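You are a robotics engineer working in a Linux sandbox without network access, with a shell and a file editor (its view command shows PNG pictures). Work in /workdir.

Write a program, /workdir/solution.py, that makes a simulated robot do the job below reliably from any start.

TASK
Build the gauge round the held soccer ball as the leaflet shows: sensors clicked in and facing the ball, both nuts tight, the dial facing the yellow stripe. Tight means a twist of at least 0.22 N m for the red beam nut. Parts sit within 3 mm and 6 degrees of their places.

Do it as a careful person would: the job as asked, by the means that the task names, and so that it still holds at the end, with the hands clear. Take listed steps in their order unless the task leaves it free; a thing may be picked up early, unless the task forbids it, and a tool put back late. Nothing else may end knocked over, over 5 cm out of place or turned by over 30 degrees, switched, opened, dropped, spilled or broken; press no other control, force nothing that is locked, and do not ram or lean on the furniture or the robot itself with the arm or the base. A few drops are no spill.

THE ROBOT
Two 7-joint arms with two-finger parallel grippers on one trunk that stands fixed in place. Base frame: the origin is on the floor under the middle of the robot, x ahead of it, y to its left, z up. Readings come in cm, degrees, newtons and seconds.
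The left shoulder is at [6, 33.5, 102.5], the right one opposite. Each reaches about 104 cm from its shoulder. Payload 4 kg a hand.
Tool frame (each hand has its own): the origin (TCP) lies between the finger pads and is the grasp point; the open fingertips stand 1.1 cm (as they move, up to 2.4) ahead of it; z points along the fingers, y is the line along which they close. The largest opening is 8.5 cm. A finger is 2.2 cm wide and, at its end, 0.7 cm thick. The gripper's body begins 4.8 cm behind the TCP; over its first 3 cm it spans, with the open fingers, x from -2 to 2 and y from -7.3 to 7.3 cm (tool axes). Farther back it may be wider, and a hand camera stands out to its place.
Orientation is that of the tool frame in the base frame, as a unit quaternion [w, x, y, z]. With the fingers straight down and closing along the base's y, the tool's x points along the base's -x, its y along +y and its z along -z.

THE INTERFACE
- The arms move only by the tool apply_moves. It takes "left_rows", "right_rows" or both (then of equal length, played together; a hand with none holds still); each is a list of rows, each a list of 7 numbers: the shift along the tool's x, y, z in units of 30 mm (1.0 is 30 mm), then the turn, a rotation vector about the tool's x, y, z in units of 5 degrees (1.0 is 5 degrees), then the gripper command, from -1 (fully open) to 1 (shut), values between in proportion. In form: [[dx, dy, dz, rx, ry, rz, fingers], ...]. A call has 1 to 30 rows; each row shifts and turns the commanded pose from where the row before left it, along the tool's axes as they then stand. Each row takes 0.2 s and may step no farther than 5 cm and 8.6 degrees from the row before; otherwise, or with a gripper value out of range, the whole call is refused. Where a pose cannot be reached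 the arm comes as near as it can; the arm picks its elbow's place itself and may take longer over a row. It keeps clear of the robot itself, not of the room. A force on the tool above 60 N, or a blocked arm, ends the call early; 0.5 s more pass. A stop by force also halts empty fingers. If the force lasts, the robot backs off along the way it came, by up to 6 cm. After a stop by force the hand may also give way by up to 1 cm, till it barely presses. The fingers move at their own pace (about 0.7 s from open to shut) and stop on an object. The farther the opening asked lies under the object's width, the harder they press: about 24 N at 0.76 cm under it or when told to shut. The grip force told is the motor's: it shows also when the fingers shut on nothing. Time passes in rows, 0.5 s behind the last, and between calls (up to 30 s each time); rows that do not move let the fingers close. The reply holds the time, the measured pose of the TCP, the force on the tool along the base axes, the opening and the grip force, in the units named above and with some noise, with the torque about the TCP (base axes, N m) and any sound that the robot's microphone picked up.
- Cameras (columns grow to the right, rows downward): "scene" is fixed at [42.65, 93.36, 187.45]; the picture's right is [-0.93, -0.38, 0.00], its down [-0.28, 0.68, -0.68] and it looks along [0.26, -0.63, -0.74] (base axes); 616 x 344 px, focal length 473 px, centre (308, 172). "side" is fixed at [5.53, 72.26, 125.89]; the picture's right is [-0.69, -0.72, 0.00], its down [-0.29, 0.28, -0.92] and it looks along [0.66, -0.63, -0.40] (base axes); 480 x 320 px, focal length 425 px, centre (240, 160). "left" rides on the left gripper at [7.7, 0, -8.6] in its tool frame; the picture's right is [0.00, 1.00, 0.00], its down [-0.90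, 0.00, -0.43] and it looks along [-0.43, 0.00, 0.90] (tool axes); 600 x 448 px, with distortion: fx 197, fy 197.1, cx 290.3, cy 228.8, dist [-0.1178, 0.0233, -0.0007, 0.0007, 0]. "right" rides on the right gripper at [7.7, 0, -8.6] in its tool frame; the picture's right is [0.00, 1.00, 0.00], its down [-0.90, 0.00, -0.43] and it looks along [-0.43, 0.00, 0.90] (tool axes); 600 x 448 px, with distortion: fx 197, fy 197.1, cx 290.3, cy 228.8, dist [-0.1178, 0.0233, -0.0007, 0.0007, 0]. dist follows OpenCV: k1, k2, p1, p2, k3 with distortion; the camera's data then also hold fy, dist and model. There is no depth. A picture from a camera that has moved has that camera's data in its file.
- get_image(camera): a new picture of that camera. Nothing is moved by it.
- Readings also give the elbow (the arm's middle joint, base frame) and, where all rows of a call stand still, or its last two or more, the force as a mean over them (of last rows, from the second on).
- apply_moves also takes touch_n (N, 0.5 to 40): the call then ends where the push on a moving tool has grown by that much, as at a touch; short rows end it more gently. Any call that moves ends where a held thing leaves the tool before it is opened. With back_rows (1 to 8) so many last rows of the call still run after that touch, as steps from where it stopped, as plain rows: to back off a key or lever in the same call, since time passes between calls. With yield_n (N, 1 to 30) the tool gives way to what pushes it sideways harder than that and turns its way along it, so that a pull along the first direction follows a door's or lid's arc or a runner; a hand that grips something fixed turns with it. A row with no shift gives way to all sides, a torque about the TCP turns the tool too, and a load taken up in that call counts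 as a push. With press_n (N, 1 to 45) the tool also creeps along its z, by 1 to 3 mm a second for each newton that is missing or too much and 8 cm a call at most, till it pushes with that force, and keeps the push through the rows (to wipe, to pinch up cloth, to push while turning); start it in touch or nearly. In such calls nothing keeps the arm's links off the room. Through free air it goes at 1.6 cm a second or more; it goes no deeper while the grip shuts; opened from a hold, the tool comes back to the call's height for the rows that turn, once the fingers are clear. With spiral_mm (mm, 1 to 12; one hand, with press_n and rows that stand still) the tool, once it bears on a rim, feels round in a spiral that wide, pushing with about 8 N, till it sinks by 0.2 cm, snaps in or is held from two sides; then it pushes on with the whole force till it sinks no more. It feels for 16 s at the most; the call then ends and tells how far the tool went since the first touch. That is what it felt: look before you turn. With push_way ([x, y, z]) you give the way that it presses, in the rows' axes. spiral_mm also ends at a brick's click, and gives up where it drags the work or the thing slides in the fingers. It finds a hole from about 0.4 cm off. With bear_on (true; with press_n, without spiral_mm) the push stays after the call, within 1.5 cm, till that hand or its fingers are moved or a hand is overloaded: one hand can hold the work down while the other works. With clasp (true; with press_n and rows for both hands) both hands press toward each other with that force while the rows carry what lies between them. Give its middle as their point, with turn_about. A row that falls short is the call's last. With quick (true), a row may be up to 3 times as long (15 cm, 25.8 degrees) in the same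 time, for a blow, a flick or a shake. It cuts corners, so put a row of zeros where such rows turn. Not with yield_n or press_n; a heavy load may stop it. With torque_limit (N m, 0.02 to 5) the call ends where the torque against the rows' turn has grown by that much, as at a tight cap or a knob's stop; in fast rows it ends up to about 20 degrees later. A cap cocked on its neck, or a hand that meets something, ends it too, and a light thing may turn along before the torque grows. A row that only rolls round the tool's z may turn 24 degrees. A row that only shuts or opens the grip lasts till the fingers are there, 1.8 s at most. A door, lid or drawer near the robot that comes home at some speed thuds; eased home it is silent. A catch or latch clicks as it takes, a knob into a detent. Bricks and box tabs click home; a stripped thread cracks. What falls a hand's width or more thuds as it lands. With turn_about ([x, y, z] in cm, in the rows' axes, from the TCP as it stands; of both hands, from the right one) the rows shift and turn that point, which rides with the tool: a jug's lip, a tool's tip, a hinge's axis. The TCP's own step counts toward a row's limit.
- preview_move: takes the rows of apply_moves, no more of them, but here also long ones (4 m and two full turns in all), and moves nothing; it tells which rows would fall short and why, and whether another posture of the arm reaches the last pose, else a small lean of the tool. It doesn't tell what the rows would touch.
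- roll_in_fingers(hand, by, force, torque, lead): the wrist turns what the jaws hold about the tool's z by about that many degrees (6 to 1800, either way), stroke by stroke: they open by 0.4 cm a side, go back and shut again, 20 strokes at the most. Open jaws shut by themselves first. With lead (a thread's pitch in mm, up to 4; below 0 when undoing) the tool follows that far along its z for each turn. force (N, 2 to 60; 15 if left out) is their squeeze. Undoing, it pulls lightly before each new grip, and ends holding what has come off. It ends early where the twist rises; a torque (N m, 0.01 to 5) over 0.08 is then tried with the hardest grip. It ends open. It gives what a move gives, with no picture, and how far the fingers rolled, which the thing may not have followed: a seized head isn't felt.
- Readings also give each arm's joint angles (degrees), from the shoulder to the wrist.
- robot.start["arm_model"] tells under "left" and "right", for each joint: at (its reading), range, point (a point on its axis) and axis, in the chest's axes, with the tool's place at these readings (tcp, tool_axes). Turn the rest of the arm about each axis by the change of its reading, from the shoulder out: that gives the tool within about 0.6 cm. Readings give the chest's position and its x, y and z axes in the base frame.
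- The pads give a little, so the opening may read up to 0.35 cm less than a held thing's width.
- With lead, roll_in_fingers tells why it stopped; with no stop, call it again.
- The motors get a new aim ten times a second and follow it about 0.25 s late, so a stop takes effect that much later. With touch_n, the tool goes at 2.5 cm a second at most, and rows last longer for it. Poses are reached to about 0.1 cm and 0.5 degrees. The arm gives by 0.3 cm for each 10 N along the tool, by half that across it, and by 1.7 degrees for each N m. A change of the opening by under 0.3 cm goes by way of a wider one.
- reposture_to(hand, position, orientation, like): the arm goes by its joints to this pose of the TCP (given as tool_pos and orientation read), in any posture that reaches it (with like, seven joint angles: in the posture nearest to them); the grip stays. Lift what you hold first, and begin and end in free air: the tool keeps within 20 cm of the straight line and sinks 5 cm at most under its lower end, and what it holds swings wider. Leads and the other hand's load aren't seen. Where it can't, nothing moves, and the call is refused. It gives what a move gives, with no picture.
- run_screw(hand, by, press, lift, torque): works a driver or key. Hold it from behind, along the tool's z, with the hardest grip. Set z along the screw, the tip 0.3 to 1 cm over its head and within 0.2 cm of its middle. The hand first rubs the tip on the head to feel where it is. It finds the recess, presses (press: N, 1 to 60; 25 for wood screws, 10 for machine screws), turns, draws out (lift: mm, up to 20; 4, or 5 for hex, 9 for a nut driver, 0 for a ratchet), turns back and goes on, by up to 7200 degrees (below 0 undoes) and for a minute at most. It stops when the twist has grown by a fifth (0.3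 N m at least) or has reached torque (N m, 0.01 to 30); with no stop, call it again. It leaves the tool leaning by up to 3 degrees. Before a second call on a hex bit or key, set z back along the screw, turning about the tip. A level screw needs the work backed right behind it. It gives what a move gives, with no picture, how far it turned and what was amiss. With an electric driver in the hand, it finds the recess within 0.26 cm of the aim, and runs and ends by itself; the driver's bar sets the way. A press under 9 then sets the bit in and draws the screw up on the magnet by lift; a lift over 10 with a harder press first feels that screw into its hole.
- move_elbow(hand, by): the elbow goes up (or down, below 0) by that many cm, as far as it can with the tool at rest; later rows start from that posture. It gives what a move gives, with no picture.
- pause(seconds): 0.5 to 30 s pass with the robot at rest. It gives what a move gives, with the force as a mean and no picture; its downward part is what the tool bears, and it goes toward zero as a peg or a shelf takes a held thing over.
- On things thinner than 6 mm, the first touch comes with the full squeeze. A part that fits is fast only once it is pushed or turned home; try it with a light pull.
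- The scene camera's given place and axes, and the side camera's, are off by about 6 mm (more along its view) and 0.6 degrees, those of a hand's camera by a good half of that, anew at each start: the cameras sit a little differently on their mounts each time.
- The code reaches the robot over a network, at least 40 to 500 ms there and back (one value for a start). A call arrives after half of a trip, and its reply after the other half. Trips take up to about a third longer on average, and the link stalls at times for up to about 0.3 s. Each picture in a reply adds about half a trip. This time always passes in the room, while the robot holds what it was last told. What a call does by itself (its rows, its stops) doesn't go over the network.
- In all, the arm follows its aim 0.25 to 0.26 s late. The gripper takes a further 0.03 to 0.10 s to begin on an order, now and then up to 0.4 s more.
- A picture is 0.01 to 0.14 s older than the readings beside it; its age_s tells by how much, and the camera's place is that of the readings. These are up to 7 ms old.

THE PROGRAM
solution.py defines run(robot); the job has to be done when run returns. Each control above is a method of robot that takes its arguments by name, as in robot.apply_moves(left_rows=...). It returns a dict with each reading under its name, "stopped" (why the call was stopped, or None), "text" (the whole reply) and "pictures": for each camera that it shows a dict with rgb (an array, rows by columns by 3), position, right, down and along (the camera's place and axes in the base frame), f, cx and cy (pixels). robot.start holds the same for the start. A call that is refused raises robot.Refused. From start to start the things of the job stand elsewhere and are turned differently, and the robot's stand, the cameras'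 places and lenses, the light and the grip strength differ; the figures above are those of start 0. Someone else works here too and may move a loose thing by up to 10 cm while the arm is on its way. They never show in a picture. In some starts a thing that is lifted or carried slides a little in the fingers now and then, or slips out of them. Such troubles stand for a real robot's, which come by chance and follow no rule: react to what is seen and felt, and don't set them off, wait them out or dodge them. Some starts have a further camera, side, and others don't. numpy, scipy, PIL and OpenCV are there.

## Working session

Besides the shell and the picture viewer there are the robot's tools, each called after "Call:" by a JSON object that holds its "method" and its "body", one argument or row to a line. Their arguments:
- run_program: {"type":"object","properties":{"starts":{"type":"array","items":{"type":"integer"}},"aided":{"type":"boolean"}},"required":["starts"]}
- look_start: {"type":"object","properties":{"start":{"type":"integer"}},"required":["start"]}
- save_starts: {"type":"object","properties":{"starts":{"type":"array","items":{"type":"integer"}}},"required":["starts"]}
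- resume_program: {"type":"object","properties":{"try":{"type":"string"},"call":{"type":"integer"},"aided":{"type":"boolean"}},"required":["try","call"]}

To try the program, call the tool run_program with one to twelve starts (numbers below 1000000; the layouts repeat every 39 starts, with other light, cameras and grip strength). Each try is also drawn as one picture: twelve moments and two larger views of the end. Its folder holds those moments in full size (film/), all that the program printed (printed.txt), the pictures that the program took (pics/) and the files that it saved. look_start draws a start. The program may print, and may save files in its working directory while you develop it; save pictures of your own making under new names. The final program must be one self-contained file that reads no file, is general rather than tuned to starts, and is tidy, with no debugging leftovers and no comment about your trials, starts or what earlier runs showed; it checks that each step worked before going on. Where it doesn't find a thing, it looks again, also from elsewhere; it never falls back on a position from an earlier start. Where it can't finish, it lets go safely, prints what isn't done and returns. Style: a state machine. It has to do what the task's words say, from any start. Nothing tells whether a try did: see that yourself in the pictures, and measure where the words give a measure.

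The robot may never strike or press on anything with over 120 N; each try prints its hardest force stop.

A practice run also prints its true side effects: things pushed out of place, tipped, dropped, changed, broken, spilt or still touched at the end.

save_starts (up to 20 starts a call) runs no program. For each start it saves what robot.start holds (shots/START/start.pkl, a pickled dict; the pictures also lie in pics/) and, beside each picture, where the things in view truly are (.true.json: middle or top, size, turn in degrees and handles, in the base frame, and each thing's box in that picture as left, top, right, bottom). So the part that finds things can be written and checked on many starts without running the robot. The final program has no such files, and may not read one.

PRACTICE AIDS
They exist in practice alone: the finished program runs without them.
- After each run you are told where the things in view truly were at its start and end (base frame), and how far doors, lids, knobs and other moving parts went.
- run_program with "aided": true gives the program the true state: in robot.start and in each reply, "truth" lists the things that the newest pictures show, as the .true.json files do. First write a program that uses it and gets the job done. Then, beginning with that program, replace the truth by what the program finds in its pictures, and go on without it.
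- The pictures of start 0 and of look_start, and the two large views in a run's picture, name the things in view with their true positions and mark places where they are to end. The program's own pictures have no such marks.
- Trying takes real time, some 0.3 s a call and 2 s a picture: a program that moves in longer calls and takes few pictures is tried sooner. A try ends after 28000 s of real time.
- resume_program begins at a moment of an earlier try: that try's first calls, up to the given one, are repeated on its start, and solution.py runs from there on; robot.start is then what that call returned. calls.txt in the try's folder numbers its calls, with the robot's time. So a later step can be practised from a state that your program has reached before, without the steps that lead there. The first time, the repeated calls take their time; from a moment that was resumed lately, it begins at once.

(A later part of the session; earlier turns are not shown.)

```bash
cd /workdir; cat src/h_job.py
```

```text
# --------------------------------------------------------------------------- the job

SIDES = {"right": -1, "left": 1}
OVERVIEWS = {"right": [shift(55, -45, 105) @ aim(0, 20), shift(50, -14, 100) @ aim(5, 22)],
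             "left": [shift(55, 25, 105) @ aim(0, 20)]}
PARKING = {"right": shift(42, -42, 108) @ aim(0, 25), "left": shift(42, 38, 108) @ aim(0, 25)}
# Where a hand looks from: its place from the base's middle, its yaw and its pitch, for the left side.
CLOSE_LOOKS = [(-16, 17, 14, -10, 22), (-5, 28, 16, -55, 20), (7, 35, 19, 0, 20), (-16, 36, 19, 0, 15)]
FURTHER_LOOKS = [(-22, 0, 17, 0, 25), (10, 30, 20, -35, 40), (-8, 47, 22, -15, 25), (-18, 22, 30, 0, 20),
                 (-12, 18, 42, 0, 22), (-12, 5, 44, 0, 22)]
LIFT = 3.5                  # how far a part is taken straight up off the bench
PECKS = [(0, 0), (-1, 0), (1, 0), (0, -1), (0, 1), (-1, -1), (1, 1), (-1, 1), (1, -1), (0, 0)]
STROKE = 105                # how far a nut is turned with one grip
NUT_TORQUE = 0.35           # N m
MOST_SETBACKS = 8           # in one step


class Step:
    """One part to be built in; seat is its place in the base's axes."""

    def __init__(self, name, kind, seat):
        self.name, self.kind, self.seat = name, kind, seat
        self.done, self.detours = False, 0
        self.shunned = []       # moves that the arm could not begin

    def allows(self, move):
        return not any(move.resembles(other) for other in self.shunned)


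def leaflet():
    """The steps in the leaflet's order."""
    def pair(kind, height, reach=POST_REACH):
        return [Step(f"{side} {kind.name}", kind, shift(0, sign * reach, height) @ turn(z=-90 * sign))
                for side, sign in SIDES.items()]

    carriers, beam_top = SOCKET_HEIGHT + SPACER_HEIGHT, POST_LENGTH + BEAM_THICKNESS
    return [*pair(POST, 0), *pair(SPACER, SOCKET_HEIGHT), *pair(CARRIER, carriers),
            *pair(SENSOR, carriers + CARRIER_HEIGHT, POST_REACH - SENSOR_REACH),
            Step("beam", BEAM, shift(z=POST_LENGTH) @ turn(z=90)), *pair(NUT, beam_top),
            Step("bush", BUSH, shift(z=beam_top)), Step("dial", DIAL, shift(z=BALL_HEIGHT + BALL_RADIUS + DIAL_STEM))]


class Job:
    """A state machine: each state is a method that returns the next state, or None at the end.

    survey -> next_step -> plan -> approach -> pick -> bring -> put [-> screw] -> release [-> snap]
    -> inspect -> next_step ... -> finish. A Setback leads to recover, and from there to look_round,
    carry_on or next_step; too many of them lead to give_up.
    """

    def __init__(self, robot):
        self.robot, readings = robot, dict(robot.start)
        self.arms = {hand: Arm(robot, hand, readings) for hand in SIDES}
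        self.steps = leaflet()
        self.bench = Bench([step.kind for step in self.steps])
        self.step = self.part = self.arm = self.move = None
        self.final = False      # whether the move under way ends in the part's seat
        self.setbacks = 0

    def run(self):
        state = self.survey
        state = DEV.begin(self, state)  # dev
        while state:
            try:
                DEV.enter(self, state)  # dev
                state = state()
            except (Setback, self.robot.Refused) as trouble:
                print(f"{self.step.name if self.step else 'survey'}: {trouble}")
                LOG("SETBACK", trouble)  # dev
                self.setbacks += 1
                state = self.recover if self.setbacks <= MOST_SETBACKS else self.give_up

    # ----------------------------------------------------------------------- getting about

    def room(self, arm):
        """What one arm has to keep clear of, the other arm included."""
        return self.bench.room(balls=[ball for other in self.arms.values() if other is not arm for ball in other.bulk()])

    def park(self, arm):
        if apart(arm.aimed, PARKING[arm.hand])[0] > 1:
            arm.go(PARKING[arm.hand], self.room(arm))

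    def make_room_for(self, arm):
        for other in self.arms.values():
            if other is not arm:
                self.park(other)

    def look_from(self, arm, tool):
        arm.go(tool, self.room(arm))
        return arm.look()

    def lookouts(self, arm, looks):
        sign, middle = SIDES[arm.hand], shift(*self.bench.base[:3, 3])
        return [middle @ shift(x, sign * y, z) @ aim(sign * yaw, pitch) for x, y, z, yaw, pitch in looks]

    # ----------------------------------------------------------------------- seats

    @property
    def seat(self):
        return self.bench.base @ self.step.seat

    def loose_parts(self):
        """The parts that could serve for this step; one that is already on the seat is the only one."""
        loose = [part for part in self.bench.parts if part.kind is self.step.kind and not part.built and part.pose is not None]
        return [part for part in loose if self.on_seat(part)] or loose

    def on_seat(self, part):
        """Whether a part is in its seat or on the way into it."""
        x, y, z = part.middle - carry(self.seat, part.kind.middle)
        return math.hypot(x, y) < 1.2 and -1 < z < part.kind.hover and lean(part.pose) < 20

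    def is_home(self, part):
        kind, (x, y, z) = part.kind, part.middle - carry(self.seat, part.kind.middle)
        if kind in (SENSOR, NUT):
            return part.fast and self.on_seat(part) and kind.angle(part.pose, self.seat) < 30
        askew = lean(part.pose) > 12 if kind is BUSH else kind.angle(part.pose, self.seat) > 5
        return math.hypot(x, y) < 0.6 and -1 < z < 0.4 and not askew

    def target(self, part):
        """The part's seat. The fingers hold a sensor and the bush too low to take them all the way home."""
        kind, room = part.kind, self.bench.room(part)
        if kind is SENSOR:
            side = np.sign(self.step.seat[1, 3])
            pose = self.seat @ shift(z=0.55) @ turn(y=-2) @ turn(z=-2 * side)      # leaning away from the ball
            lead = np.array([[0, 0, kind.hover - 0.55], [-2.5, -0.3 * side, 3.5]]) @ self.bench.base[:3, :3].T
            return Site(pose, lead, room, kind.rim, kind.home, cramped=True)
        short = 0.5 if kind is BUSH else 0
        return Site(raised(self.seat, short), straight_up(kind.hover - short), room, kind.rim, kind.home, STROKE * (kind is NUT))

    def source(self, part, target):
        """Where a part is taken from. One that sits badly in its seat is drawn out the way it went in."""
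        if not self.on_seat(part):
            return Site(part.pose, straight_up(DIAL_STEM + 1.4 if in_block(part.pose) else LIFT), target.room)
        out = max((part.pose - target.poses[0])[2, 3], 0)
        return target.but(poses=part.pose, lead=target.lead - out * UP)

    def stops(self, part):
        """Sites at which a part can be set down: the hole in the block that it came in, and the bench."""
        room = self.bench.room(part)
        if part.hole is not None:
            depth, step = (PEG_LENGTH, 180) if part.kind is SENSOR else (DIAL_STEM, 30)
            yield Site(part.hole @ spins(step), np.outer([depth + 0.45, depth + 3.5], UP), room, depth)
        for rest in part.kind.rests[:1 if part.kind is NUT else None]:
            poses = self.bench.free_places(part, part.kind, rest)
            if len(poses):
                yield Site(poses, straight_up(LIFT), room)

    # ----------------------------------------------------------------------- states: finding things

    def survey(self):
        """Finds the base, with it how the two hand cameras really sit, and then the parts."""
        self.bench.base, views = None, []
        for hand, arm in self.arms.items():
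            aside = shift(*DICE.normal(0, min(self.setbacks, 2), 3))
            own = [self.look_from(arm, aside @ tool) for tool in OVERVIEWS[hand]]
            arm.lens.wood = wood_tint(own)
            views += own
        self.bench.base = find_stripe(views)
        if self.bench.base is None:
            raise Setback("the yellow stripe is not to be seen")
        for arm in self.arms.values():
            self.make_room_for(arm)
            views += [self.look_from(arm, aside @ tool) for tool in self.lookouts(arm, CLOSE_LOOKS)]
        base = calibrate(views, self.bench.base)
        if base is None:
            raise Setback("the base does not fit its pictures")
        self.bench.base, self.setbacks = base, 0
        for part in self.bench.parts:
            self.bench.find(part, views)
        return self.look_round

    def look_round(self):
        """Looks for the parts that are not known, from one place after another, the likeliest first."""
        bench = self.bench
        lost = [part for part in bench.parts if part.pose is None]
        if not lost:
            return self.next_step
        place = next((part.last_seen for part in lost if part.last_seen is not None), bench.base[:3, 3])
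        lookouts = [(arm, tool) for arm in self.arms.values() for tool in self.lookouts(arm, CLOSE_LOOKS + FURTHER_LOOKS)]
        lookouts.sort(key=lambda lookout: np.linalg.norm((carry(lookout[1], np.array([5, 0, 12])) - place) * [1, 1, 0.7]))
        lookouts.sort(key=lambda lookout, first=lookouts[0][0]: lookout[0] is not first)
        views = []
        for arm, tool in lookouts:
            if bench.room().tool_gaps(tool[None], gripper_balls(WIDEST))[0] < 2:
                continue
            self.make_room_for(arm)
            if arm.asked_opening < WIDEST:
                arm.open_to(WIDEST)
            try:
                views.append(self.look_from(arm, tool))
            except NoWay:
                continue
            if len(views) > 1:
                self.seek(lost, views[-4:])
            if all(part.pose is not None for part in lost):
                break
        return self.next_step

    def seek(self, parts, views):
        for part in parts:
            if part.pose is None and part is self.part and self.final and not self.step.done:
                search, freedom = self.bench.search(views, part), propped(part.kind, self.seat)
                match = max((search.near(raised(self.seat, share * part.kind.rim), freedom) for share in (0, 0.5, 1)),
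                            key=lambda match: match.sure * match.merit)
                DEV.found(part, match)  # dev
                if match.sure:
                    part.pose, part.level = match.pose, False
            if part.pose is None:
                self.bench.find(part, views)

    def next_step(self):
        self.step = next((step for step in self.steps if not step.done), None)
        if self.step is None:
            return self.finish
        parts = self.loose_parts()
        if not parts:
            self.setbacks += 2
            raise Setback("the part is not to be seen")
        if self.is_home(parts[0]):
            parts[0].built = self.step.done = True
            parts[0].pose, self.setbacks = self.seat, 0
            return self.next_step
        if parts[0] is self.part and self.part.kind is SENSOR and self.on_seat(self.part) and self.setbacks < 2:
            return self.snap
        return self.plan

    # ----------------------------------------------------------------------- states: planning

    def plan(self):
        """Chooses the part, the arm and the grip; a part is set down between where none will do."""
        for self.final, moves in self.choices():
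            for move in moves:
                move.cost += 0.5 * self.setbacks * DICE.random()
            self.move = best_of(moves, 2 if self.final else 8)
            if self.move:
                self.part, self.arm = self.move.part, self.move.arm
                self.step.detours += not self.final
                LOG("plan", self.final, self.arm.hand, self.move.cost, self.move.strain, desc(self.move.take.tool), self.move.take.opening, "->", desc(self.move.leave.tool), self.move.leave.opening)  # dev
                LOG("  route", len(self.move.rows), "risk %.1f" % drop_risk(self.move.rows[:, :3, 3], self.bench.ball).sum(), self.move.rows[::3, :3, 3].round().astype(int).tolist())  # dev
                return self.approach
        self.step.shunned.clear()
        if self.setbacks % 2:
            for part in self.loose_parts():
                part.forget()
        raise Setback("there is no way to take it to its place")

    def choices(self):
        """Lists of moves, from the plainest on, and whether they end in the seat."""
        parts = self.loose_parts()
        yield True, [move for part in parts for move in self.direct_moves(part)]
        for stops in zip(*map(self.stops, parts)) if self.step.detours < 6 else ():
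            yield False, [move for part, stop in zip(parts, stops) for move in self.detours(part, stop)]
        if self.step.detours < 8:
            yield False, [move for part in parts if not self.on_seat(part) for move in self.fetches(part)]

    def moves_between(self, arm, part, source, target):
        return list(filter(self.step.allows, moves_between(arm, part, source, target)))

    def direct_moves(self, part):
        moves, site = [], self.target(part)
        for arm in self.arms.values():
            target = Options(part.kind, site, arm.chain)
            source = Options(part.kind, self.source(part, site), arm.chain, np.isfinite(target.least))
            moves += self.moves_between(arm, part, source, target)
        for move in moves:
            move.cost += apart(part.pose, self.seat)[0] / 25
        return moves

    def stop_cost(self, start, stop):
        """What it costs to set a part down at a place on its way to the seat; more near the bench's edge."""
        return (apart(start, stop)[0] + apart(stop, self.seat)[0]) / 40 + 8 * drop_risk(stop[:3, 3] + 8 * UP, self.bench.ball)

    def detours(self, part, stop, most=4):
        """Moves to a place from which another grip or the other arm can take the part to its seat."""
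        kind, target = part.kind, self.target(part)
        source, legs = self.source(part, target), {}
        for arm, site in itertools.product(self.arms.values(), (source, target)):
            there = Options(kind, site, arm.chain)
            here = Options(kind, stop, arm.chain, there.cheapest_grips(14))
            legs[arm, site] = there, (here.by_pose() + there.least + kind.grips[2]).min(1)
        extras = [self.stop_cost(part.pose, pose) + kind.angle(pose, self.seat) / 120
                  if apart(pose, part.pose)[0] > 3 or kind.angle(pose, part.pose) > 20 else np.inf for pose in stop.poses]
        totals = [(legs[first, source][1][i] + legs[second, target][1][i] + extra, first, second, i)
                  for first, second in itertools.product(self.arms.values(), repeat=2) for i, extra in enumerate(extras)]
        totals, found = sorted((total for total in totals if total[0] < np.inf), key=lambda total: total[0]), []
        for _ in range(10):
            if not totals or len(found) == most:
                break
            (_, first, second, i), both = totals.pop(0), []
< truncated lines 292-339 >
... self.part, self.move.take
        self.make_room_for(arm)
        arm.open_to(take.opening)
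        try:
            arm.go(take.back, self.room(arm), self.move.path, self.move.postures, self.move.strain)
        except NoWay:
            self.step.shunned.append(self.move)
            raise
        view = arm.look()
        match = self.bench.search([view], part).near(take.part, part.freedom(take.part))
        DEV.match("approach", match, take.part, part.kind)  # dev
        if match.likely:
            part.pose = match.pose
            part.views.append(view)
        else:
            part.forget()
        if self.bench.review(view) or part.pose is None:
            raise Setback("something has been moved")
        distance, angle = apart(part.pose @ take.grip, take.tool)
        if distance > 0.8 or angle > 6:
            raise Setback("it lies otherwise than planned for")
        return self.pick

    def pick(self):
        """Puts the fingers round the part, looks once more, and grips."""
        arm, part, take = self.arm, self.part, self.move.take
        tool = part.pose @ take.grip
        if arm.glide(tool @ inverse(take.tool) @ take.back, tool, touch_n=6):
            part.forget()
            raise Setback("the fingers met something on their way to it")
        view, freedom = arm.look(), part.freedom(part.pose)
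        DEV.match("alone", self.bench.search([view], part).fit(part.pose, freedom), part.pose, part.kind)  # dev
        if self.bench.search([view], part).fit(part.pose, freedom).refuted:
            part.forget()
            raise Setback("it is not between the fingers")
        DEV.match("between", self.bench.search([*part.views[-2:], view], part).fit(part.pose, freedom), part.pose, part.kind)  # dev
        part.pose = self.bench.search([*part.views[-2:], view], part).fit(part.pose, freedom).pose
        tool = part.pose @ take.grip
        if apart(arm.tool, tool)[0] > 0.15:
            arm.aimed = arm.tool
            arm.glide(tool, step=0.3, touch_n=6)
        arm.open_to(0)
        if self.move.loose and 1 < arm.opening < self.move.width:
            self.move.width = round(arm.opening + 0.1, 1)
        if not arm.grips(self.move.width):
            arm.open_to(take.opening)
            part.forget()
            raise Setback("the fingers did not close on it")
        if part.kind is NUT and self.on_seat(part):
            self.move.leave = take
        # The pads centre the part and square it up; what is left is a shift and a turn between them.
        miss = inverse(arm.tool) @ tool
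        arm.held = shift(miss[0, 3], 0, miss[2, 3]) @ turn(y=rotation_vector(miss)[1]) @ inverse(take.grip)
        part.note_hole()
        arm.load, arm.width, arm.heard_snap, part.pose, part.views = part, self.move.width, False, None, []
        return self.screw if self.move.leave is take else self.bring

    def bring(self):
        arm, take = self.arm, self.move.take
        lead = [shift(*offset) @ arm.aimed for offset in take.site.lead]
        lead[-1] = between(lead[-2] if len(lead) > 1 else arm.aimed, lead[-1], 0.85)
        arm.fly([*along([arm.aimed, *lead, take.top], 1.3)[1:], *self.move.rows])
        return self.put

    def check_hold(self):
        """Looks how the part sits in the fingers, and takes note if it has slid."""
        arm, kind = self.arm, self.part.kind
        if not arm.grips(arm.width):
            raise Setback("it has left the fingers")
        view = arm.look()
        search, pose = self.bench.search([view], self.part), view.tool @ arm.held
        match = search.near(pose, gripped(kind, view.tool, arm.held))
        DEV.match("hold", match, pose, kind, view.tool)  # dev
        if not match.likely:
            match = search.near(pose, gripped(kind, view.tool, arm.held, 3))
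            DEV.match("wide hold", match, pose, kind, view.tool)  # dev
            if match.support < 0.75 or not match.sure:
                return
        distance, angle = apart(view.tool, match.pose @ inverse(arm.held))
        if distance > 0.2 or angle > 1.5:
            arm.held = inverse(view.tool) @ match.pose

    def holding_at(self, offset):
        """The tool's pose that holds the part at a shift from where it is to be left."""
        return shift(*offset) @ self.move.leave.part @ inverse(self.arm.held)

    def height(self):
        """How far the held part is over its seat, or over the place where it is to be set down."""
        middle, goal = self.part.kind.middle, self.seat if self.final else self.move.leave.part
        return (carry(self.arm.tool @ self.arm.held, middle) - carry(goal, middle))[2]

    def lower(self):
        """Lowers the part straight down till it bears, slowly near the rim and near the end."""
        arm, site = self.arm, self.move.leave.site
        start = self.height()
        heights, end = [start], (site.poses[0] - self.seat)[2, 3] if site.cramped else -1.2
        while heights[-1] > end:
            slow = abs(heights[-1] - site.rim) < 1.2 or heights[-1] < 1.2
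            heights.append(max(heights[-1] - (0.2 if slow else 0.5), end))
        arm.play([raised(arm.aimed, height - start) for height in heights[1:]], touch_n=5)
        LOG("height", self.height())  # dev
        if not arm.grips(arm.width):
            raise Setback("it has left the fingers")

    def put(self):
        """Lowers the part into its place by touch; where it bears on the rim, tries a little to each side."""
        arm, site = self.arm, self.move.leave.site
        self.check_hold()
        distance, angle = apart(self.holding_at(site.lead[-1]), self.move.leave.top)
        if distance > 0.8 or angle > 5:
            return self.carry_on
        if arm.glide(*map(self.holding_at, site.lead[::-1]), step=1.0, **({"touch_n": 5} if site.cramped else {})):
            raise Setback("the hand met something over the place")
        arm.aimed = arm.tool
        if not site.rim:
            self.lower()
            return self.release
        inside, above = max(0.7 * site.rim, site.rim - 1.5, site.home), self.holding_at(site.lead[0])
        for x, y in np.array(PECKS) * (0.2 if self.part.kind is SENSOR else 0.3):
            arm.glide_freely(raised(arm.aimed, min(0.8, (above - arm.aimed)[2, 3])), step=0.5)
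            arm.glide_freely(moved_to(above, np.r_[above[:2, 3] + [x, y], arm.aimed[2, 3]]), step=0.5)
            self.lower()
            if self.height() < inside:
                return self.sink
        if self.part.kind is DIAL:      # feeling round would let its thin stem slide off the beam
            raise Setback("it does not go into its place")
        return self.sink

    def sink(self):
        """Takes the part the rest of the way home; where it sticks, feels round for the way on."""
        arm, kind, site, spirals = self.arm, self.part.kind, self.move.leave.site, 0
        while self.height() > site.home:
            before = self.height()
            self.lower()
            if self.height() > before - 0.15:
                if spirals == 2 and self.height() < min(3, site.rim / 2):
                    break       # it may have slid in the fingers; the next look will tell
                if spirals == 2:
                    raise Setback("it does not go into its place")
                spirals += 1
                arm.play([arm.aimed] * 3, spiral_mm=5, **arm.pressing(6 if kind is SENSOR else 12))
                LOG("height", self.height())  # dev
        return self.screw if kind is NUT else self.release

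    def screw(self):
        """Runs a nut down its stud, stroke by stroke, and tightens it."""
        arm, part, opening = self.arm, self.part, self.move.leave.opening
        axis, start, misses = carry(arm.tool @ arm.held, part.kind.middle), raised(arm.tool, -self.height()), 0
        spare = Room([box(0, 130, -70, 70, 0, self.seat[2, 3])], []).tool_gaps(start[None], gripper_balls(arm.width))[0]
        start = raised(start, -np.clip(spare - 0.35, -0.2, 0.3))      # as low as the beam lets the fingers go
        LOG("spare", spare)  # dev
        part.pose, part.level, arm.load = self.seat, False, None      # the stud keeps it from here on

        def turned(tool, angles):
            return [shift(*axis) @ turn(z=-angle) @ shift(*-axis) @ tool for angle in angles]

        def swing_back():
            angle = apart(start, arm.aimed)[1]
            rows = [arm.aimed, *turned(start, np.linspace(angle, 0, 2 + int(angle / 8))[1:])]
            arm.play(rows, [opening] * len(rows))
            arm.aimed = arm.tool

        def tighten():
            swing_back()
            arm.play([start, start], [opening, 0])
            for angle in range(3, STROKE, 3):
                arm.play(turned(start, [angle] * 3))
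                LOG("tighten", angle, "twist", arm.twist(axis))  # dev
                if arm.twist(axis) > NUT_TORQUE:
                    return True
                if angle > 12 and arm.twist(axis) < 0.06:
                    return False
            return False

        arm.play(turned(arm.aimed, np.linspace(5, STROKE, 21)), torque_limit=0.25, **arm.pressing(5))
        for _ in range(40):
            swing_back()
            rows = [start, start, *turned(start, np.linspace(7.5, STROKE, 14))]
            stopped = arm.play(rows, [opening] + [arm.width - 0.45] * (len(rows) - 1), torque_limit=0.15)
            _ % 4 == 0 and DEV.nut(self)  # dev
            misses = 0 if arm.grips(arm.width) else misses + 1
            if misses == 3:
                arm.open_to(opening)
                part.forget()
                raise Setback("it has left its stud")
            if stopped and tighten():
                part.fast = True
                swing_back()
                return self.release
        arm.open_to(opening)
        raise Setback("it does not get tight")

    def release(self):
        arm, part, leave = self.arm, self.part, self.move.leave
        tool = arm.tool
        arm.open_to(leave.opening)
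        part.pose, part.level, arm.load = self.seat if self.final else leave.part, not self.final, None
        arm.glide_freely(shift(*(leave.back - leave.tool)[:3, 3]) @ tool, step=1.0 if leave.site.cramped else 2.0)
        return self.snap if leave.site.cramped else self.inspect

    def snap(self):
        """Presses a sensor home with the edge of the shut fingertips, till it clicks."""
        arm, side = self.arm, np.sign(self.step.seat[1, 3])
        camera_up = self.move.leave.tool[2, 0] > 0
        top = moved_to(self.bench.base, carry(self.seat, np.array([0.1, 0, SENSOR_HEIGHT])))
        tool = top @ aim(6 * side, 45, camera_up) @ shift(1.1 if camera_up else -1.1, 0, -fingertip(0))
        self.make_room_for(arm)
        arm.open_to(0)
        arm.go(raised(tool, 2), self.room(arm))
        for force in (6, 12, 18):
            touched = arm.glide(raised(tool, -0.8), step=0.25, touch_n=force)
            height = (arm.tool - tool)[2, 3]
            LOG("snap", arm.heard_snap, height)  # dev
            arm.glide_freely(raised(tool, 2))
            self.part.fast = arm.heard_snap or bool(touched and force > 15 and abs(height) < 0.15)
            if self.part.fast:
                break
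        arm.glide_freely(arm.aimed @ shift(z=-6))
        arm.open_to(5)
        if not self.part.fast:
            self.part.forget()
            raise Setback("it does not click")
        return self.inspect

    def inspect(self):
        """Looks whether the part is where it was left."""
        part, view = self.part, self.arm.look()
        freedom = seated(part.kind) if self.final else part.freedom(part.pose)
        match = self.bench.search([view], part).near(part.pose, freedom)
        DEV.match("inspect", match, part.pose, part.kind)  # dev
        if not match.likely:
            part.forget()
            raise Setback("it is not to be seen where it was left")
        if match.sure:
            part.pose, part.views = match.pose, [view]
        if self.final and not self.is_home(part):
            part.forget()
            raise Setback("it does not sit as it should")
        return self.next_step

    # ----------------------------------------------------------------------- states: mishaps and the end

    def free_hands(self):
        """Takes note of a lost load, and draws the empty hands out of tight places."""
        for arm in self.arms.values():
            if arm.load and not arm.grips(arm.width):
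                arm.load.forget(arm.tool[:3, 3])
                arm.load = None
                if arm.opening > 0.3:
                    arm.open_to(arm.opening + 1)
            if not arm.load:
                arm.back_out(self.bench.room())

    def recover(self):
        self.free_hands()
        if self.step is None and not any(part.pose is not None for part in self.bench.parts):
            return self.survey
        return self.carry_on if self.arm and self.arm.load else self.look_round

    def carry_on(self):
        """With the part still in the fingers, finds a new way to its seat, or else to a free place."""
        arm, part, leave = self.arm, self.part, self.move.leave
        arm.aimed = arm.tool
        x, y, z = (arm.tool - self.holding_at(leave.site.lead[0]))[:3, 3]
        if math.hypot(x, y) < 1.5 and z < 0:
            arm.glide_freely(raised(arm.aimed, -z), step=1.0)
        self.check_hold()
        seats = [(True, self.target(part))] if self.final and self.setbacks < 3 else []
        for final, site in seats + [(False, stop) for stop in self.stops(part) if self.setbacks < 4 or not stop.rim]:
            options = Options(part.kind, site, arm.chain, grips=(inverse(arm.held)[None], np.array([arm.width]), np.zeros(1)))
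            options.costs += [self.stop_cost(arm.tool, pose) for pose in options.parts]
            for stance in options.stances(0, 6):
                if stance.settle(arm.chain, True):
                    arm.go(stance.top, self.room(arm), stance.path(True), stance.postures, stance.strain)
                    self.final, self.move.leave = final, stance
                    return self.put
        raise Setback("there is no place to put it")

    def give_up(self):
        """Sets down what is held, and ends."""
        try:
            self.free_hands()
            if self.arm and self.arm.load:
                self.carry_on()
                self.put()
                self.release()
        except (Setback, self.robot.Refused) as trouble:
            print(f"letting go: {trouble}")
        return self.finish

    def finish(self):
        """Takes the hands away and tells what is left undone."""
        for arm in self.arms.values():
            try:
                self.park(arm)
            except (Setback, self.robot.Refused) as trouble:
                print(f"parking: {trouble}")
        undone = [step.name for step in self.steps if not step.done]
        print("Not done: " + ", ".join(undone) if undone else "The gauge is built.")


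def run(robot):
    Job(robot).run()
```

```bash
cd /workdir; sed -n 288,342p src/h_job.py; cat src/g_arm.py
```

```text
        for _ in range(10):
            if not totals or len(found) == most:
                break
            (_, first, second, i), both = totals.pop(0), []
            for arm, site in ((first, source), (second, target)):
                there = legs[arm, site][0]
                here = Options(kind, stop.but(poses=stop.poses[i]), arm.chain, there.cheapest_grips(14))
                both.append(self.moves_between(arm, part, *((there, here) if site is source else (here, there))))
            onward = both[0] and best_of(both[1], 1, 3)
            for move in both[0] if onward else ():
                move.cost += onward.price + extras[i]
            if onward and best_of(both[0], 1, 3):
                found.append(best_of(both[0], 1, 3))
                totals = [total for total in totals if total[2] is not second or apart(*stop.poses[[i, total[3]]])[0] > 12]
        return found

    def fetches(self, part):
        """Moves that take a part out of an awkward place with whatever grip there is, to where there is a way on."""
        kind, room = part.kind.as_it_lies(part.pose), self.bench.room(part)
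        stop = Site(self.bench.free_places(part, kind, kind.laid(part.pose), 2.9), straight_up(LIFT), room)
        sources = {arm: Options(kind, Site(part.pose, straight_up(1.2), room), arm.chain) for arm in self.arms.values()}

        def ends(arm, poses):
            return Options(kind, stop.but(poses=poses), arm.chain, sources[arm].cheapest_grips(14))

        costs = np.min([(ends(arm, stop.poses).by_pose() + source.least + kind.grips[2]).min(1)
                        for arm, source in sources.items()], 0) + [self.stop_cost(self.seat, pose) for pose in stop.poses]
        unlike = []
        while np.isfinite(costs.min(initial=np.inf)):
            unlike.append(stop.poses[costs.argmin()])
            steps = np.abs(stop.poses - unlike[-1])
            costs[(steps[:, :3, :3].max((1, 2)) < 0.01) & (steps[:, 1, 3] < 40)] = np.inf
        fallback = []
        for pose in unlike:
            moves = [move for arm, source in sources.items() for move in self.moves_between(arm, part, source, ends(arm, pose))]
            if moves and self.leads_on(part, pose):
                return moves
            fallback = fallback or moves
        return fallback if self.step.detours < 2 else []

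    def leads_on(self, part, pose):
        """Whether a part could be taken to its seat if it lay at a pose."""
        here, part.pose = part.pose, pose
        found = best_of(self.direct_moves(part), 1, 4) or any(self.detours(part, stop, 1) for stop in self.stops(part))
        part.pose = here
        return found

    # ----------------------------------------------------------------------- states: moving a part

    def approach(self):
        """Brings the open hand before the part and looks whether all is still as planned."""
        arm, part, take = self.arm, self.part, self.move.take
        self.make_room_for(arm)
        arm.open_to(take.opening)
        try:


# --------------------------------------------------------------------------- driving an arm

GATES = np.array(list(itertools.product((38, 46, 54, 62), range(-45, 46, 15), (100, 111, 122))))    # where postures are changed


class Setback(Exception):
    """A step did not go as planned; the job takes stock and tries again."""


class NoWay(Setback):
    """An arm finds no clear way to a pose."""


class Arm:
    """One arm with its gripper and camera. aimed is the pose that the arm was last sent to."""

    def __init__(self, robot, hand, readings):
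        self.robot, self.hand, self.readings = robot, hand, readings
        self.chain = Chain(robot.start, hand)
        self.lens = Lens(robot.start["pictures"][hand], self.tool)
        self.aimed, self.asked_opening = self.tool, WIDEST
        self.load = self.held = self.width = None   # the Part in the fingers, its pose in tool axes, its width there
        self.heard_snap = False

    def reading(self, name):
        return np.array(self.readings[f"{self.hand}_{name}"], float)

    @property
    def tool(self):
        w, x, y, z = self.reading("orientation")
        pose = shift(*self.reading("tool_pos"))
        pose[:3, :3] = Rotation.from_quat([x, y, z, w]).as_matrix()
        return pose

    @property
    def posture(self):
        return self.reading("joint angles")

    @property
    def opening(self):
        return min(float(self.reading("gripper_width")), WIDEST)

    def grips(self, width):
        """Whether the fingers stand as far apart as they do on a part of this width."""
        return abs(self.opening - width + 0.1) < 0.35

    def twist(self, axis):
        """The torque on the tool about an upright axis through a point, in N m."""
        lever = (self.tool[:3, 3] - axis) / 100
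        return (self.reading("wrist_torque") + np.cross(lever, self.reading("wrist_force")))[2]

    def balls(self):
        """The hand and its load as balls in tool axes."""
        if self.load is None:
            return gripper_balls(round(self.opening, 1))
        return loaded_balls(self.opening, self.load.kind, self.held)

    def bulk(self):
        """The whole arm as a few large balls in the base frame."""
        links = self.chain.links(self.chain.forward(self.posture[None])[1])[0]
        hand = np.array([[0, 0, -2, 8.5], [3, 0, -12, 9.5], [0, 0, -22, 6]])
        return np.r_[np.c_[links, np.full(len(links), LINK_RADIUS)], np.c_[carry(self.tool, hand[:, :3]), hand[:, 3]]]

    def call(self, control, **arguments):
        """Runs one control; tells why it stopped, or None."""
        reply = getattr(self.robot, control)(**arguments)
        self.readings.update(reply)
        self.heard_snap |= "snap" in reply["text"] or "click" in reply["text"]
        LOG.call(self, control, arguments, reply)  # dev
        return reply["stopped"]

    def look(self):
        reply = self.robot.get_image(camera=self.hand)
        LOG.picture(self, reply["pictures"][self.hand], reply)  # dev
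        return View(reply["pictures"][self.hand], self.lens, self.opening)

    def rows_to(self, tools, openings):
        steps = [inverse(a) @ b for a, b in zip([self.aimed, *tools], tools)]
        return {f"{self.hand}_rows": [[*(step[:3, 3] / 3).tolist(), *(rotation_vector(step) / 5).tolist(),
                                       float(np.clip(1 - 2 * opening / WIDEST, -1, 1))]
                                      for step, opening in zip(steps, openings)]}

    def can_follow(self, tools):
        """Asks the robot whether the arm reaches all along a path."""
        corners = [tools[i] for i in sorted(set(np.linspace(0, len(tools) - 1, 30).round().astype(int)))]
        try:
            reply = self.robot.preview_move(**self.rows_to(corners, [self.asked_opening] * len(corners)))
        except self.robot.Refused:
            return False
        LOG.n += 1; LOG("  preview", reply["text"][:300])  # dev
        return "every row is in reach" in reply["text"]

    def play(self, tools, openings=None, **guards):
        """Sends the tool through poses, one row for each; tells why it stopped, or None."""
        openings = openings or [self.asked_opening] * len(tools)
        for first in range(0, len(tools), 30):
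            path, self.asked_opening = tools[first:first + 30], openings[-1]
            stopped = self.call("apply_moves", **self.rows_to(path, openings[first:]), **guards)
            self.aimed = self.tool if stopped or "press_n" in guards else path[-1]
            if stopped:
                return stopped
        return None

    def glide(self, *tools, step=2.0, **guards):
        """Moves the tool in straight lines through poses."""
        return self.play(along([self.aimed, *tools], step)[1:], **guards)

    def fly(self, tools):
        """Plays poses through free air, where nothing should stop the arm."""
        stopped = self.play(tools)
        if stopped:
            raise Setback(stopped)
        distance, angle = apart(self.aimed, self.tool)
        self.aimed = between(self.aimed, self.tool, 0.3 if distance < 0.3 and angle < 1 else 1)
        if distance > 1.5 or angle > 5:
            raise Setback(f"the {self.hand} arm fell short")

    def glide_freely(self, *tools, step=2.0):
        self.fly(along([self.aimed, *tools], step)[1:])

    def open_to(self, opening):
        return self.play([self.aimed], [opening])

    def pressing(self, force):
        """The arguments for a call that presses straight down."""
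        return {"press_n": force, "push_way": (-self.aimed[2, :3]).tolist()}

    def back_out(self, room):
        """Draws the empty hand out of a tight place, straight along the clearest way."""
        self.aimed, balls = self.tool, self.balls()
        if room.tool_gaps(self.aimed[None], balls)[0] < ROOMY:
            back = -self.aimed[:3, 2]
            paths = [np.array([shift(*unit(way) * distance) @ self.aimed for distance in (1, 2.5, 4, 6, STAND_OFF)])
                     for way in (back, back + UP, UP, back - [2, 0, 0])]
            self.glide(max(paths, key=lambda path: np.minimum(room.tool_gaps(path, balls), 0.5).sum())[-1], touch_n=10)

    def try_way(self, goal, room, onward=(), most_strain=3.0):
        """Goes to a tool pose if the arm can follow a clear way there and then onward."""
        for rows, strains in ways(self.chain, room, self.balls(), self.aimed, goal, self.posture[None], onward,
                                  self.load is not None):
            LOG("  strain", strains[0], most_strain)  # dev
            if strains[0] <= most_strain and self.can_follow([*rows, *onward]):
                DEV.predict(self, rows)  # dev
                self.fly(rows)
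                DEV.compare(self)  # dev
                return True
        return False

    def swing(self, posture, cuts=5):
        """Goes straight in the joints to a posture; tells whether it got there.

        Where the tool would stray far from the straight line, the robot takes a way of its own. So this goes in pieces.
        """
        tools = self.chain.forward(np.linspace(self.posture, posture, 9))[0]
        places = tools[:, :3, 3]
        if np.linalg.norm(places - np.linspace(places[0], places[-1], 9), axis=1).max() < 4.5:
            x, y, z, w = Rotation.from_matrix(tools[-1, :3, :3]).as_quat().tolist()
            try:
                stopped = self.call("reposture_to", hand=self.hand, position=places[-1].tolist(),
                                    orientation=[w, x, y, z], like=posture.tolist())
            except self.robot.Refused:
                LOG("  refused", posture)  # dev
                cuts = min(cuts, 2)
            else:
                self.aimed = self.tool
                LOG("  swung off", np.abs(self.posture - posture).max())  # dev
                if stopped:
                    raise Setback(stopped)
                return True
        return cuts > 0 and self.swing((self.posture + posture) / 2, cuts - 1) and self.swing(posture, cuts - 1)

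    def swings(self, start, ends, room):
        """Postures through which the joints can go from one posture to the first of some others; none if not clear."""
        hub = np.array(self.robot.start["arm_model"][self.hand]["at"])
        for share, end in itertools.product((0, 0.6, 1), ends):
            middle = (start + end) / 2
            middle[:4] += share * (hub[:4] - middle[:4])
            tools, points, _ = self.chain.forward(np.r_[np.linspace(start, middle, 20), np.linspace(middle, end, 20)])
            gaps = np.minimum(room.tool_gaps(tools, self.balls()), room.gaps(self.chain.links(points), LINK_RADIUS))
            if (gaps > np.minimum(gaps[0] - 0.1 + 0.3 * np.arange(40), 2.5)).all():
                return [middle, end] if share else [end]
        return []

    def gates(self, tool, room):
        """A few poses in free air that point the tool the same way, the nearest first."""
        poses = np.array([moved_to(tool, place) for place in GATES])
        wrists = GATES - self.chain.hand * tool[:3, 2]
        reach = np.linalg.norm(wrists - self.chain.shoulder, axis=1)
        costs = np.linalg.norm(GATES - tool[:3, 3], axis=1) + 4 * np.maximum(np.maximum(46 - reach, reach - 64), 0)
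        costs += 3 * np.maximum(26 - wrists[:, 0], 0) + 20 * self.chain.rough_postures(poses)[1].min(1)
        costs[room.tool_gaps(poses, self.balls() + [0, 0, 0, 7]) < ROOMY] = np.inf
        for _ in range(4):
            if np.isfinite(costs.min()):
                yield poses[costs.argmin()]
                costs[np.linalg.norm(GATES - GATES[costs.argmin()], axis=1) < 16] = np.inf

    def retreats(self, room):
        """Rows that take the hand into free air, and the posture in which they end."""
        if room.tool_gaps(self.aimed[None], self.balls() + [0, 0, 0, 4])[0] >= ROOMY:
            yield [], self.posture
        for gate in (raised(self.aimed, 8), *self.gates(self.aimed, room), next(self.gates(moved_to(aim(0, 10), self.aimed[:3, 3]), room))):
            rows = Way(self.chain, room, self.balls(), self.aimed, gate, CARES[-1] if self.load else 0).rows()
            if rows is not None:
                trail, strains = self.chain.trace(self.posture[None], rows, room)
                if strains[0] < 4:
                    yield rows, trail[-1, 0]

    def arrivals(self, goal, postures, room, onward):
        """Rows from free air to the goal, and the postures in which to begin them so as to end in one of those given."""
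        for gate in self.gates(goal, room):
            rows = Way(self.chain, room, self.balls(), gate, goal).rows()
            if rows is not None:
                trail, strains = self.chain.trace(postures, [*rows[::-1], gate])
                starts = trail[-1, np.isfinite(strains)]
                if len(starts):
                    costs = self.chain.trace(starts, [gate, *rows, *onward], room)[1] + 0.05 * np.arange(len(starts))
                    costs += np.abs(starts - self.posture).max(1) / 300
                    yield [gate, *rows], starts[np.argsort(costs)[:(costs < costs.min() + 1).sum()]]

    def go_round(self, goal, postures, room, onward):
        """Draws back into free air, changes posture there and comes to the goal in one of the postures."""
        for rows, starts in self.arrivals(goal, postures, room, onward):
            for retreat, posture in self.retreats(room) if len(starts) else ():
                if self.swings(posture, starts, room) and (not len(retreat) or self.can_follow(retreat)):
                    self.fly(retreat)
                    swings = self.swings(self.posture, starts, room)
                    if swings and all(map(self.swing, swings)) and self.can_follow([*rows, *onward]):
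                        DEV.predict(self, rows)  # dev
                        self.fly(rows)
                        DEV.compare(self)  # dev
                        return
                    break
        raise NoWay(f"the {self.hand} arm finds no way to its next place")

    def go(self, goal, room, onward=(), postures=None, strain=0.7):
        """Goes to a tool pose, in a posture in which it can go onward, as those given can."""
        distance, angle = apart(self.aimed, goal)
        if distance < 0.3 and angle < 1 and not len(onward):
            return
        if self.reading("elbow")[1] < BENCH_RIGHT + 14:
            self.call("move_elbow", hand=self.hand, by=8)
        if self.try_way(goal, room, onward, strain + 0.6):
            return
        if postures is None:
            postures, strains = (value[0] for value in self.chain.rough_postures(goal[None]))
            postures = self.chain.follow(postures[np.argsort(strains)[:8]], goal, 5)[0]
        self.go_round(goal, postures, room, onward)
```

```bash
cd /workdir; grep -n "right nut" runs/025_start24/log.txt | head -40
```

```text
909:== right nut/plan n 453 cpu 428 mem 255
912:== right nut/approach n 453 cpu 445 mem 255
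930:== right nut/pick n 463 cpu 446 mem 255
936:== right nut/bring n 466 cpu 447 mem 255
939:== right nut/recover n 467 cpu 447 mem 255
940:== right nut/look_round n 467 cpu 447 mem 255
954:== right nut/next_step n 474 cpu 449 mem 255
955:== right nut/plan n 474 cpu 449 mem 255
958:== right nut/approach n 474 cpu 464 mem 255
965:== right nut/pick n 478 cpu 465 mem 255
971:== right nut/bring n 481 cpu 465 mem 255
973:== right nut/put n 482 cpu 465 mem 255
981:== right nut/sink n 487 cpu 465 mem 255
982:== right nut/screw n 487 cpu 465 mem 255
1123:== right nut/recover n 600 cpu 467 mem 255
1125:== right nut/look_round n 601 cpu 467 mem 255
1126:== right nut/next_step n 601 cpu 467 mem 255
1127:== right nut/plan n 601 cpu 467 mem 255
1130:== right nut/approach n 601 cpu 473 mem 255
1137:== right nut/pick n 605 cpu 473 mem 255
1144:== right nut/screw n 609 cpu 474 mem 255
1345:== right nut/recover n 757 cpu 475 mem 255
```

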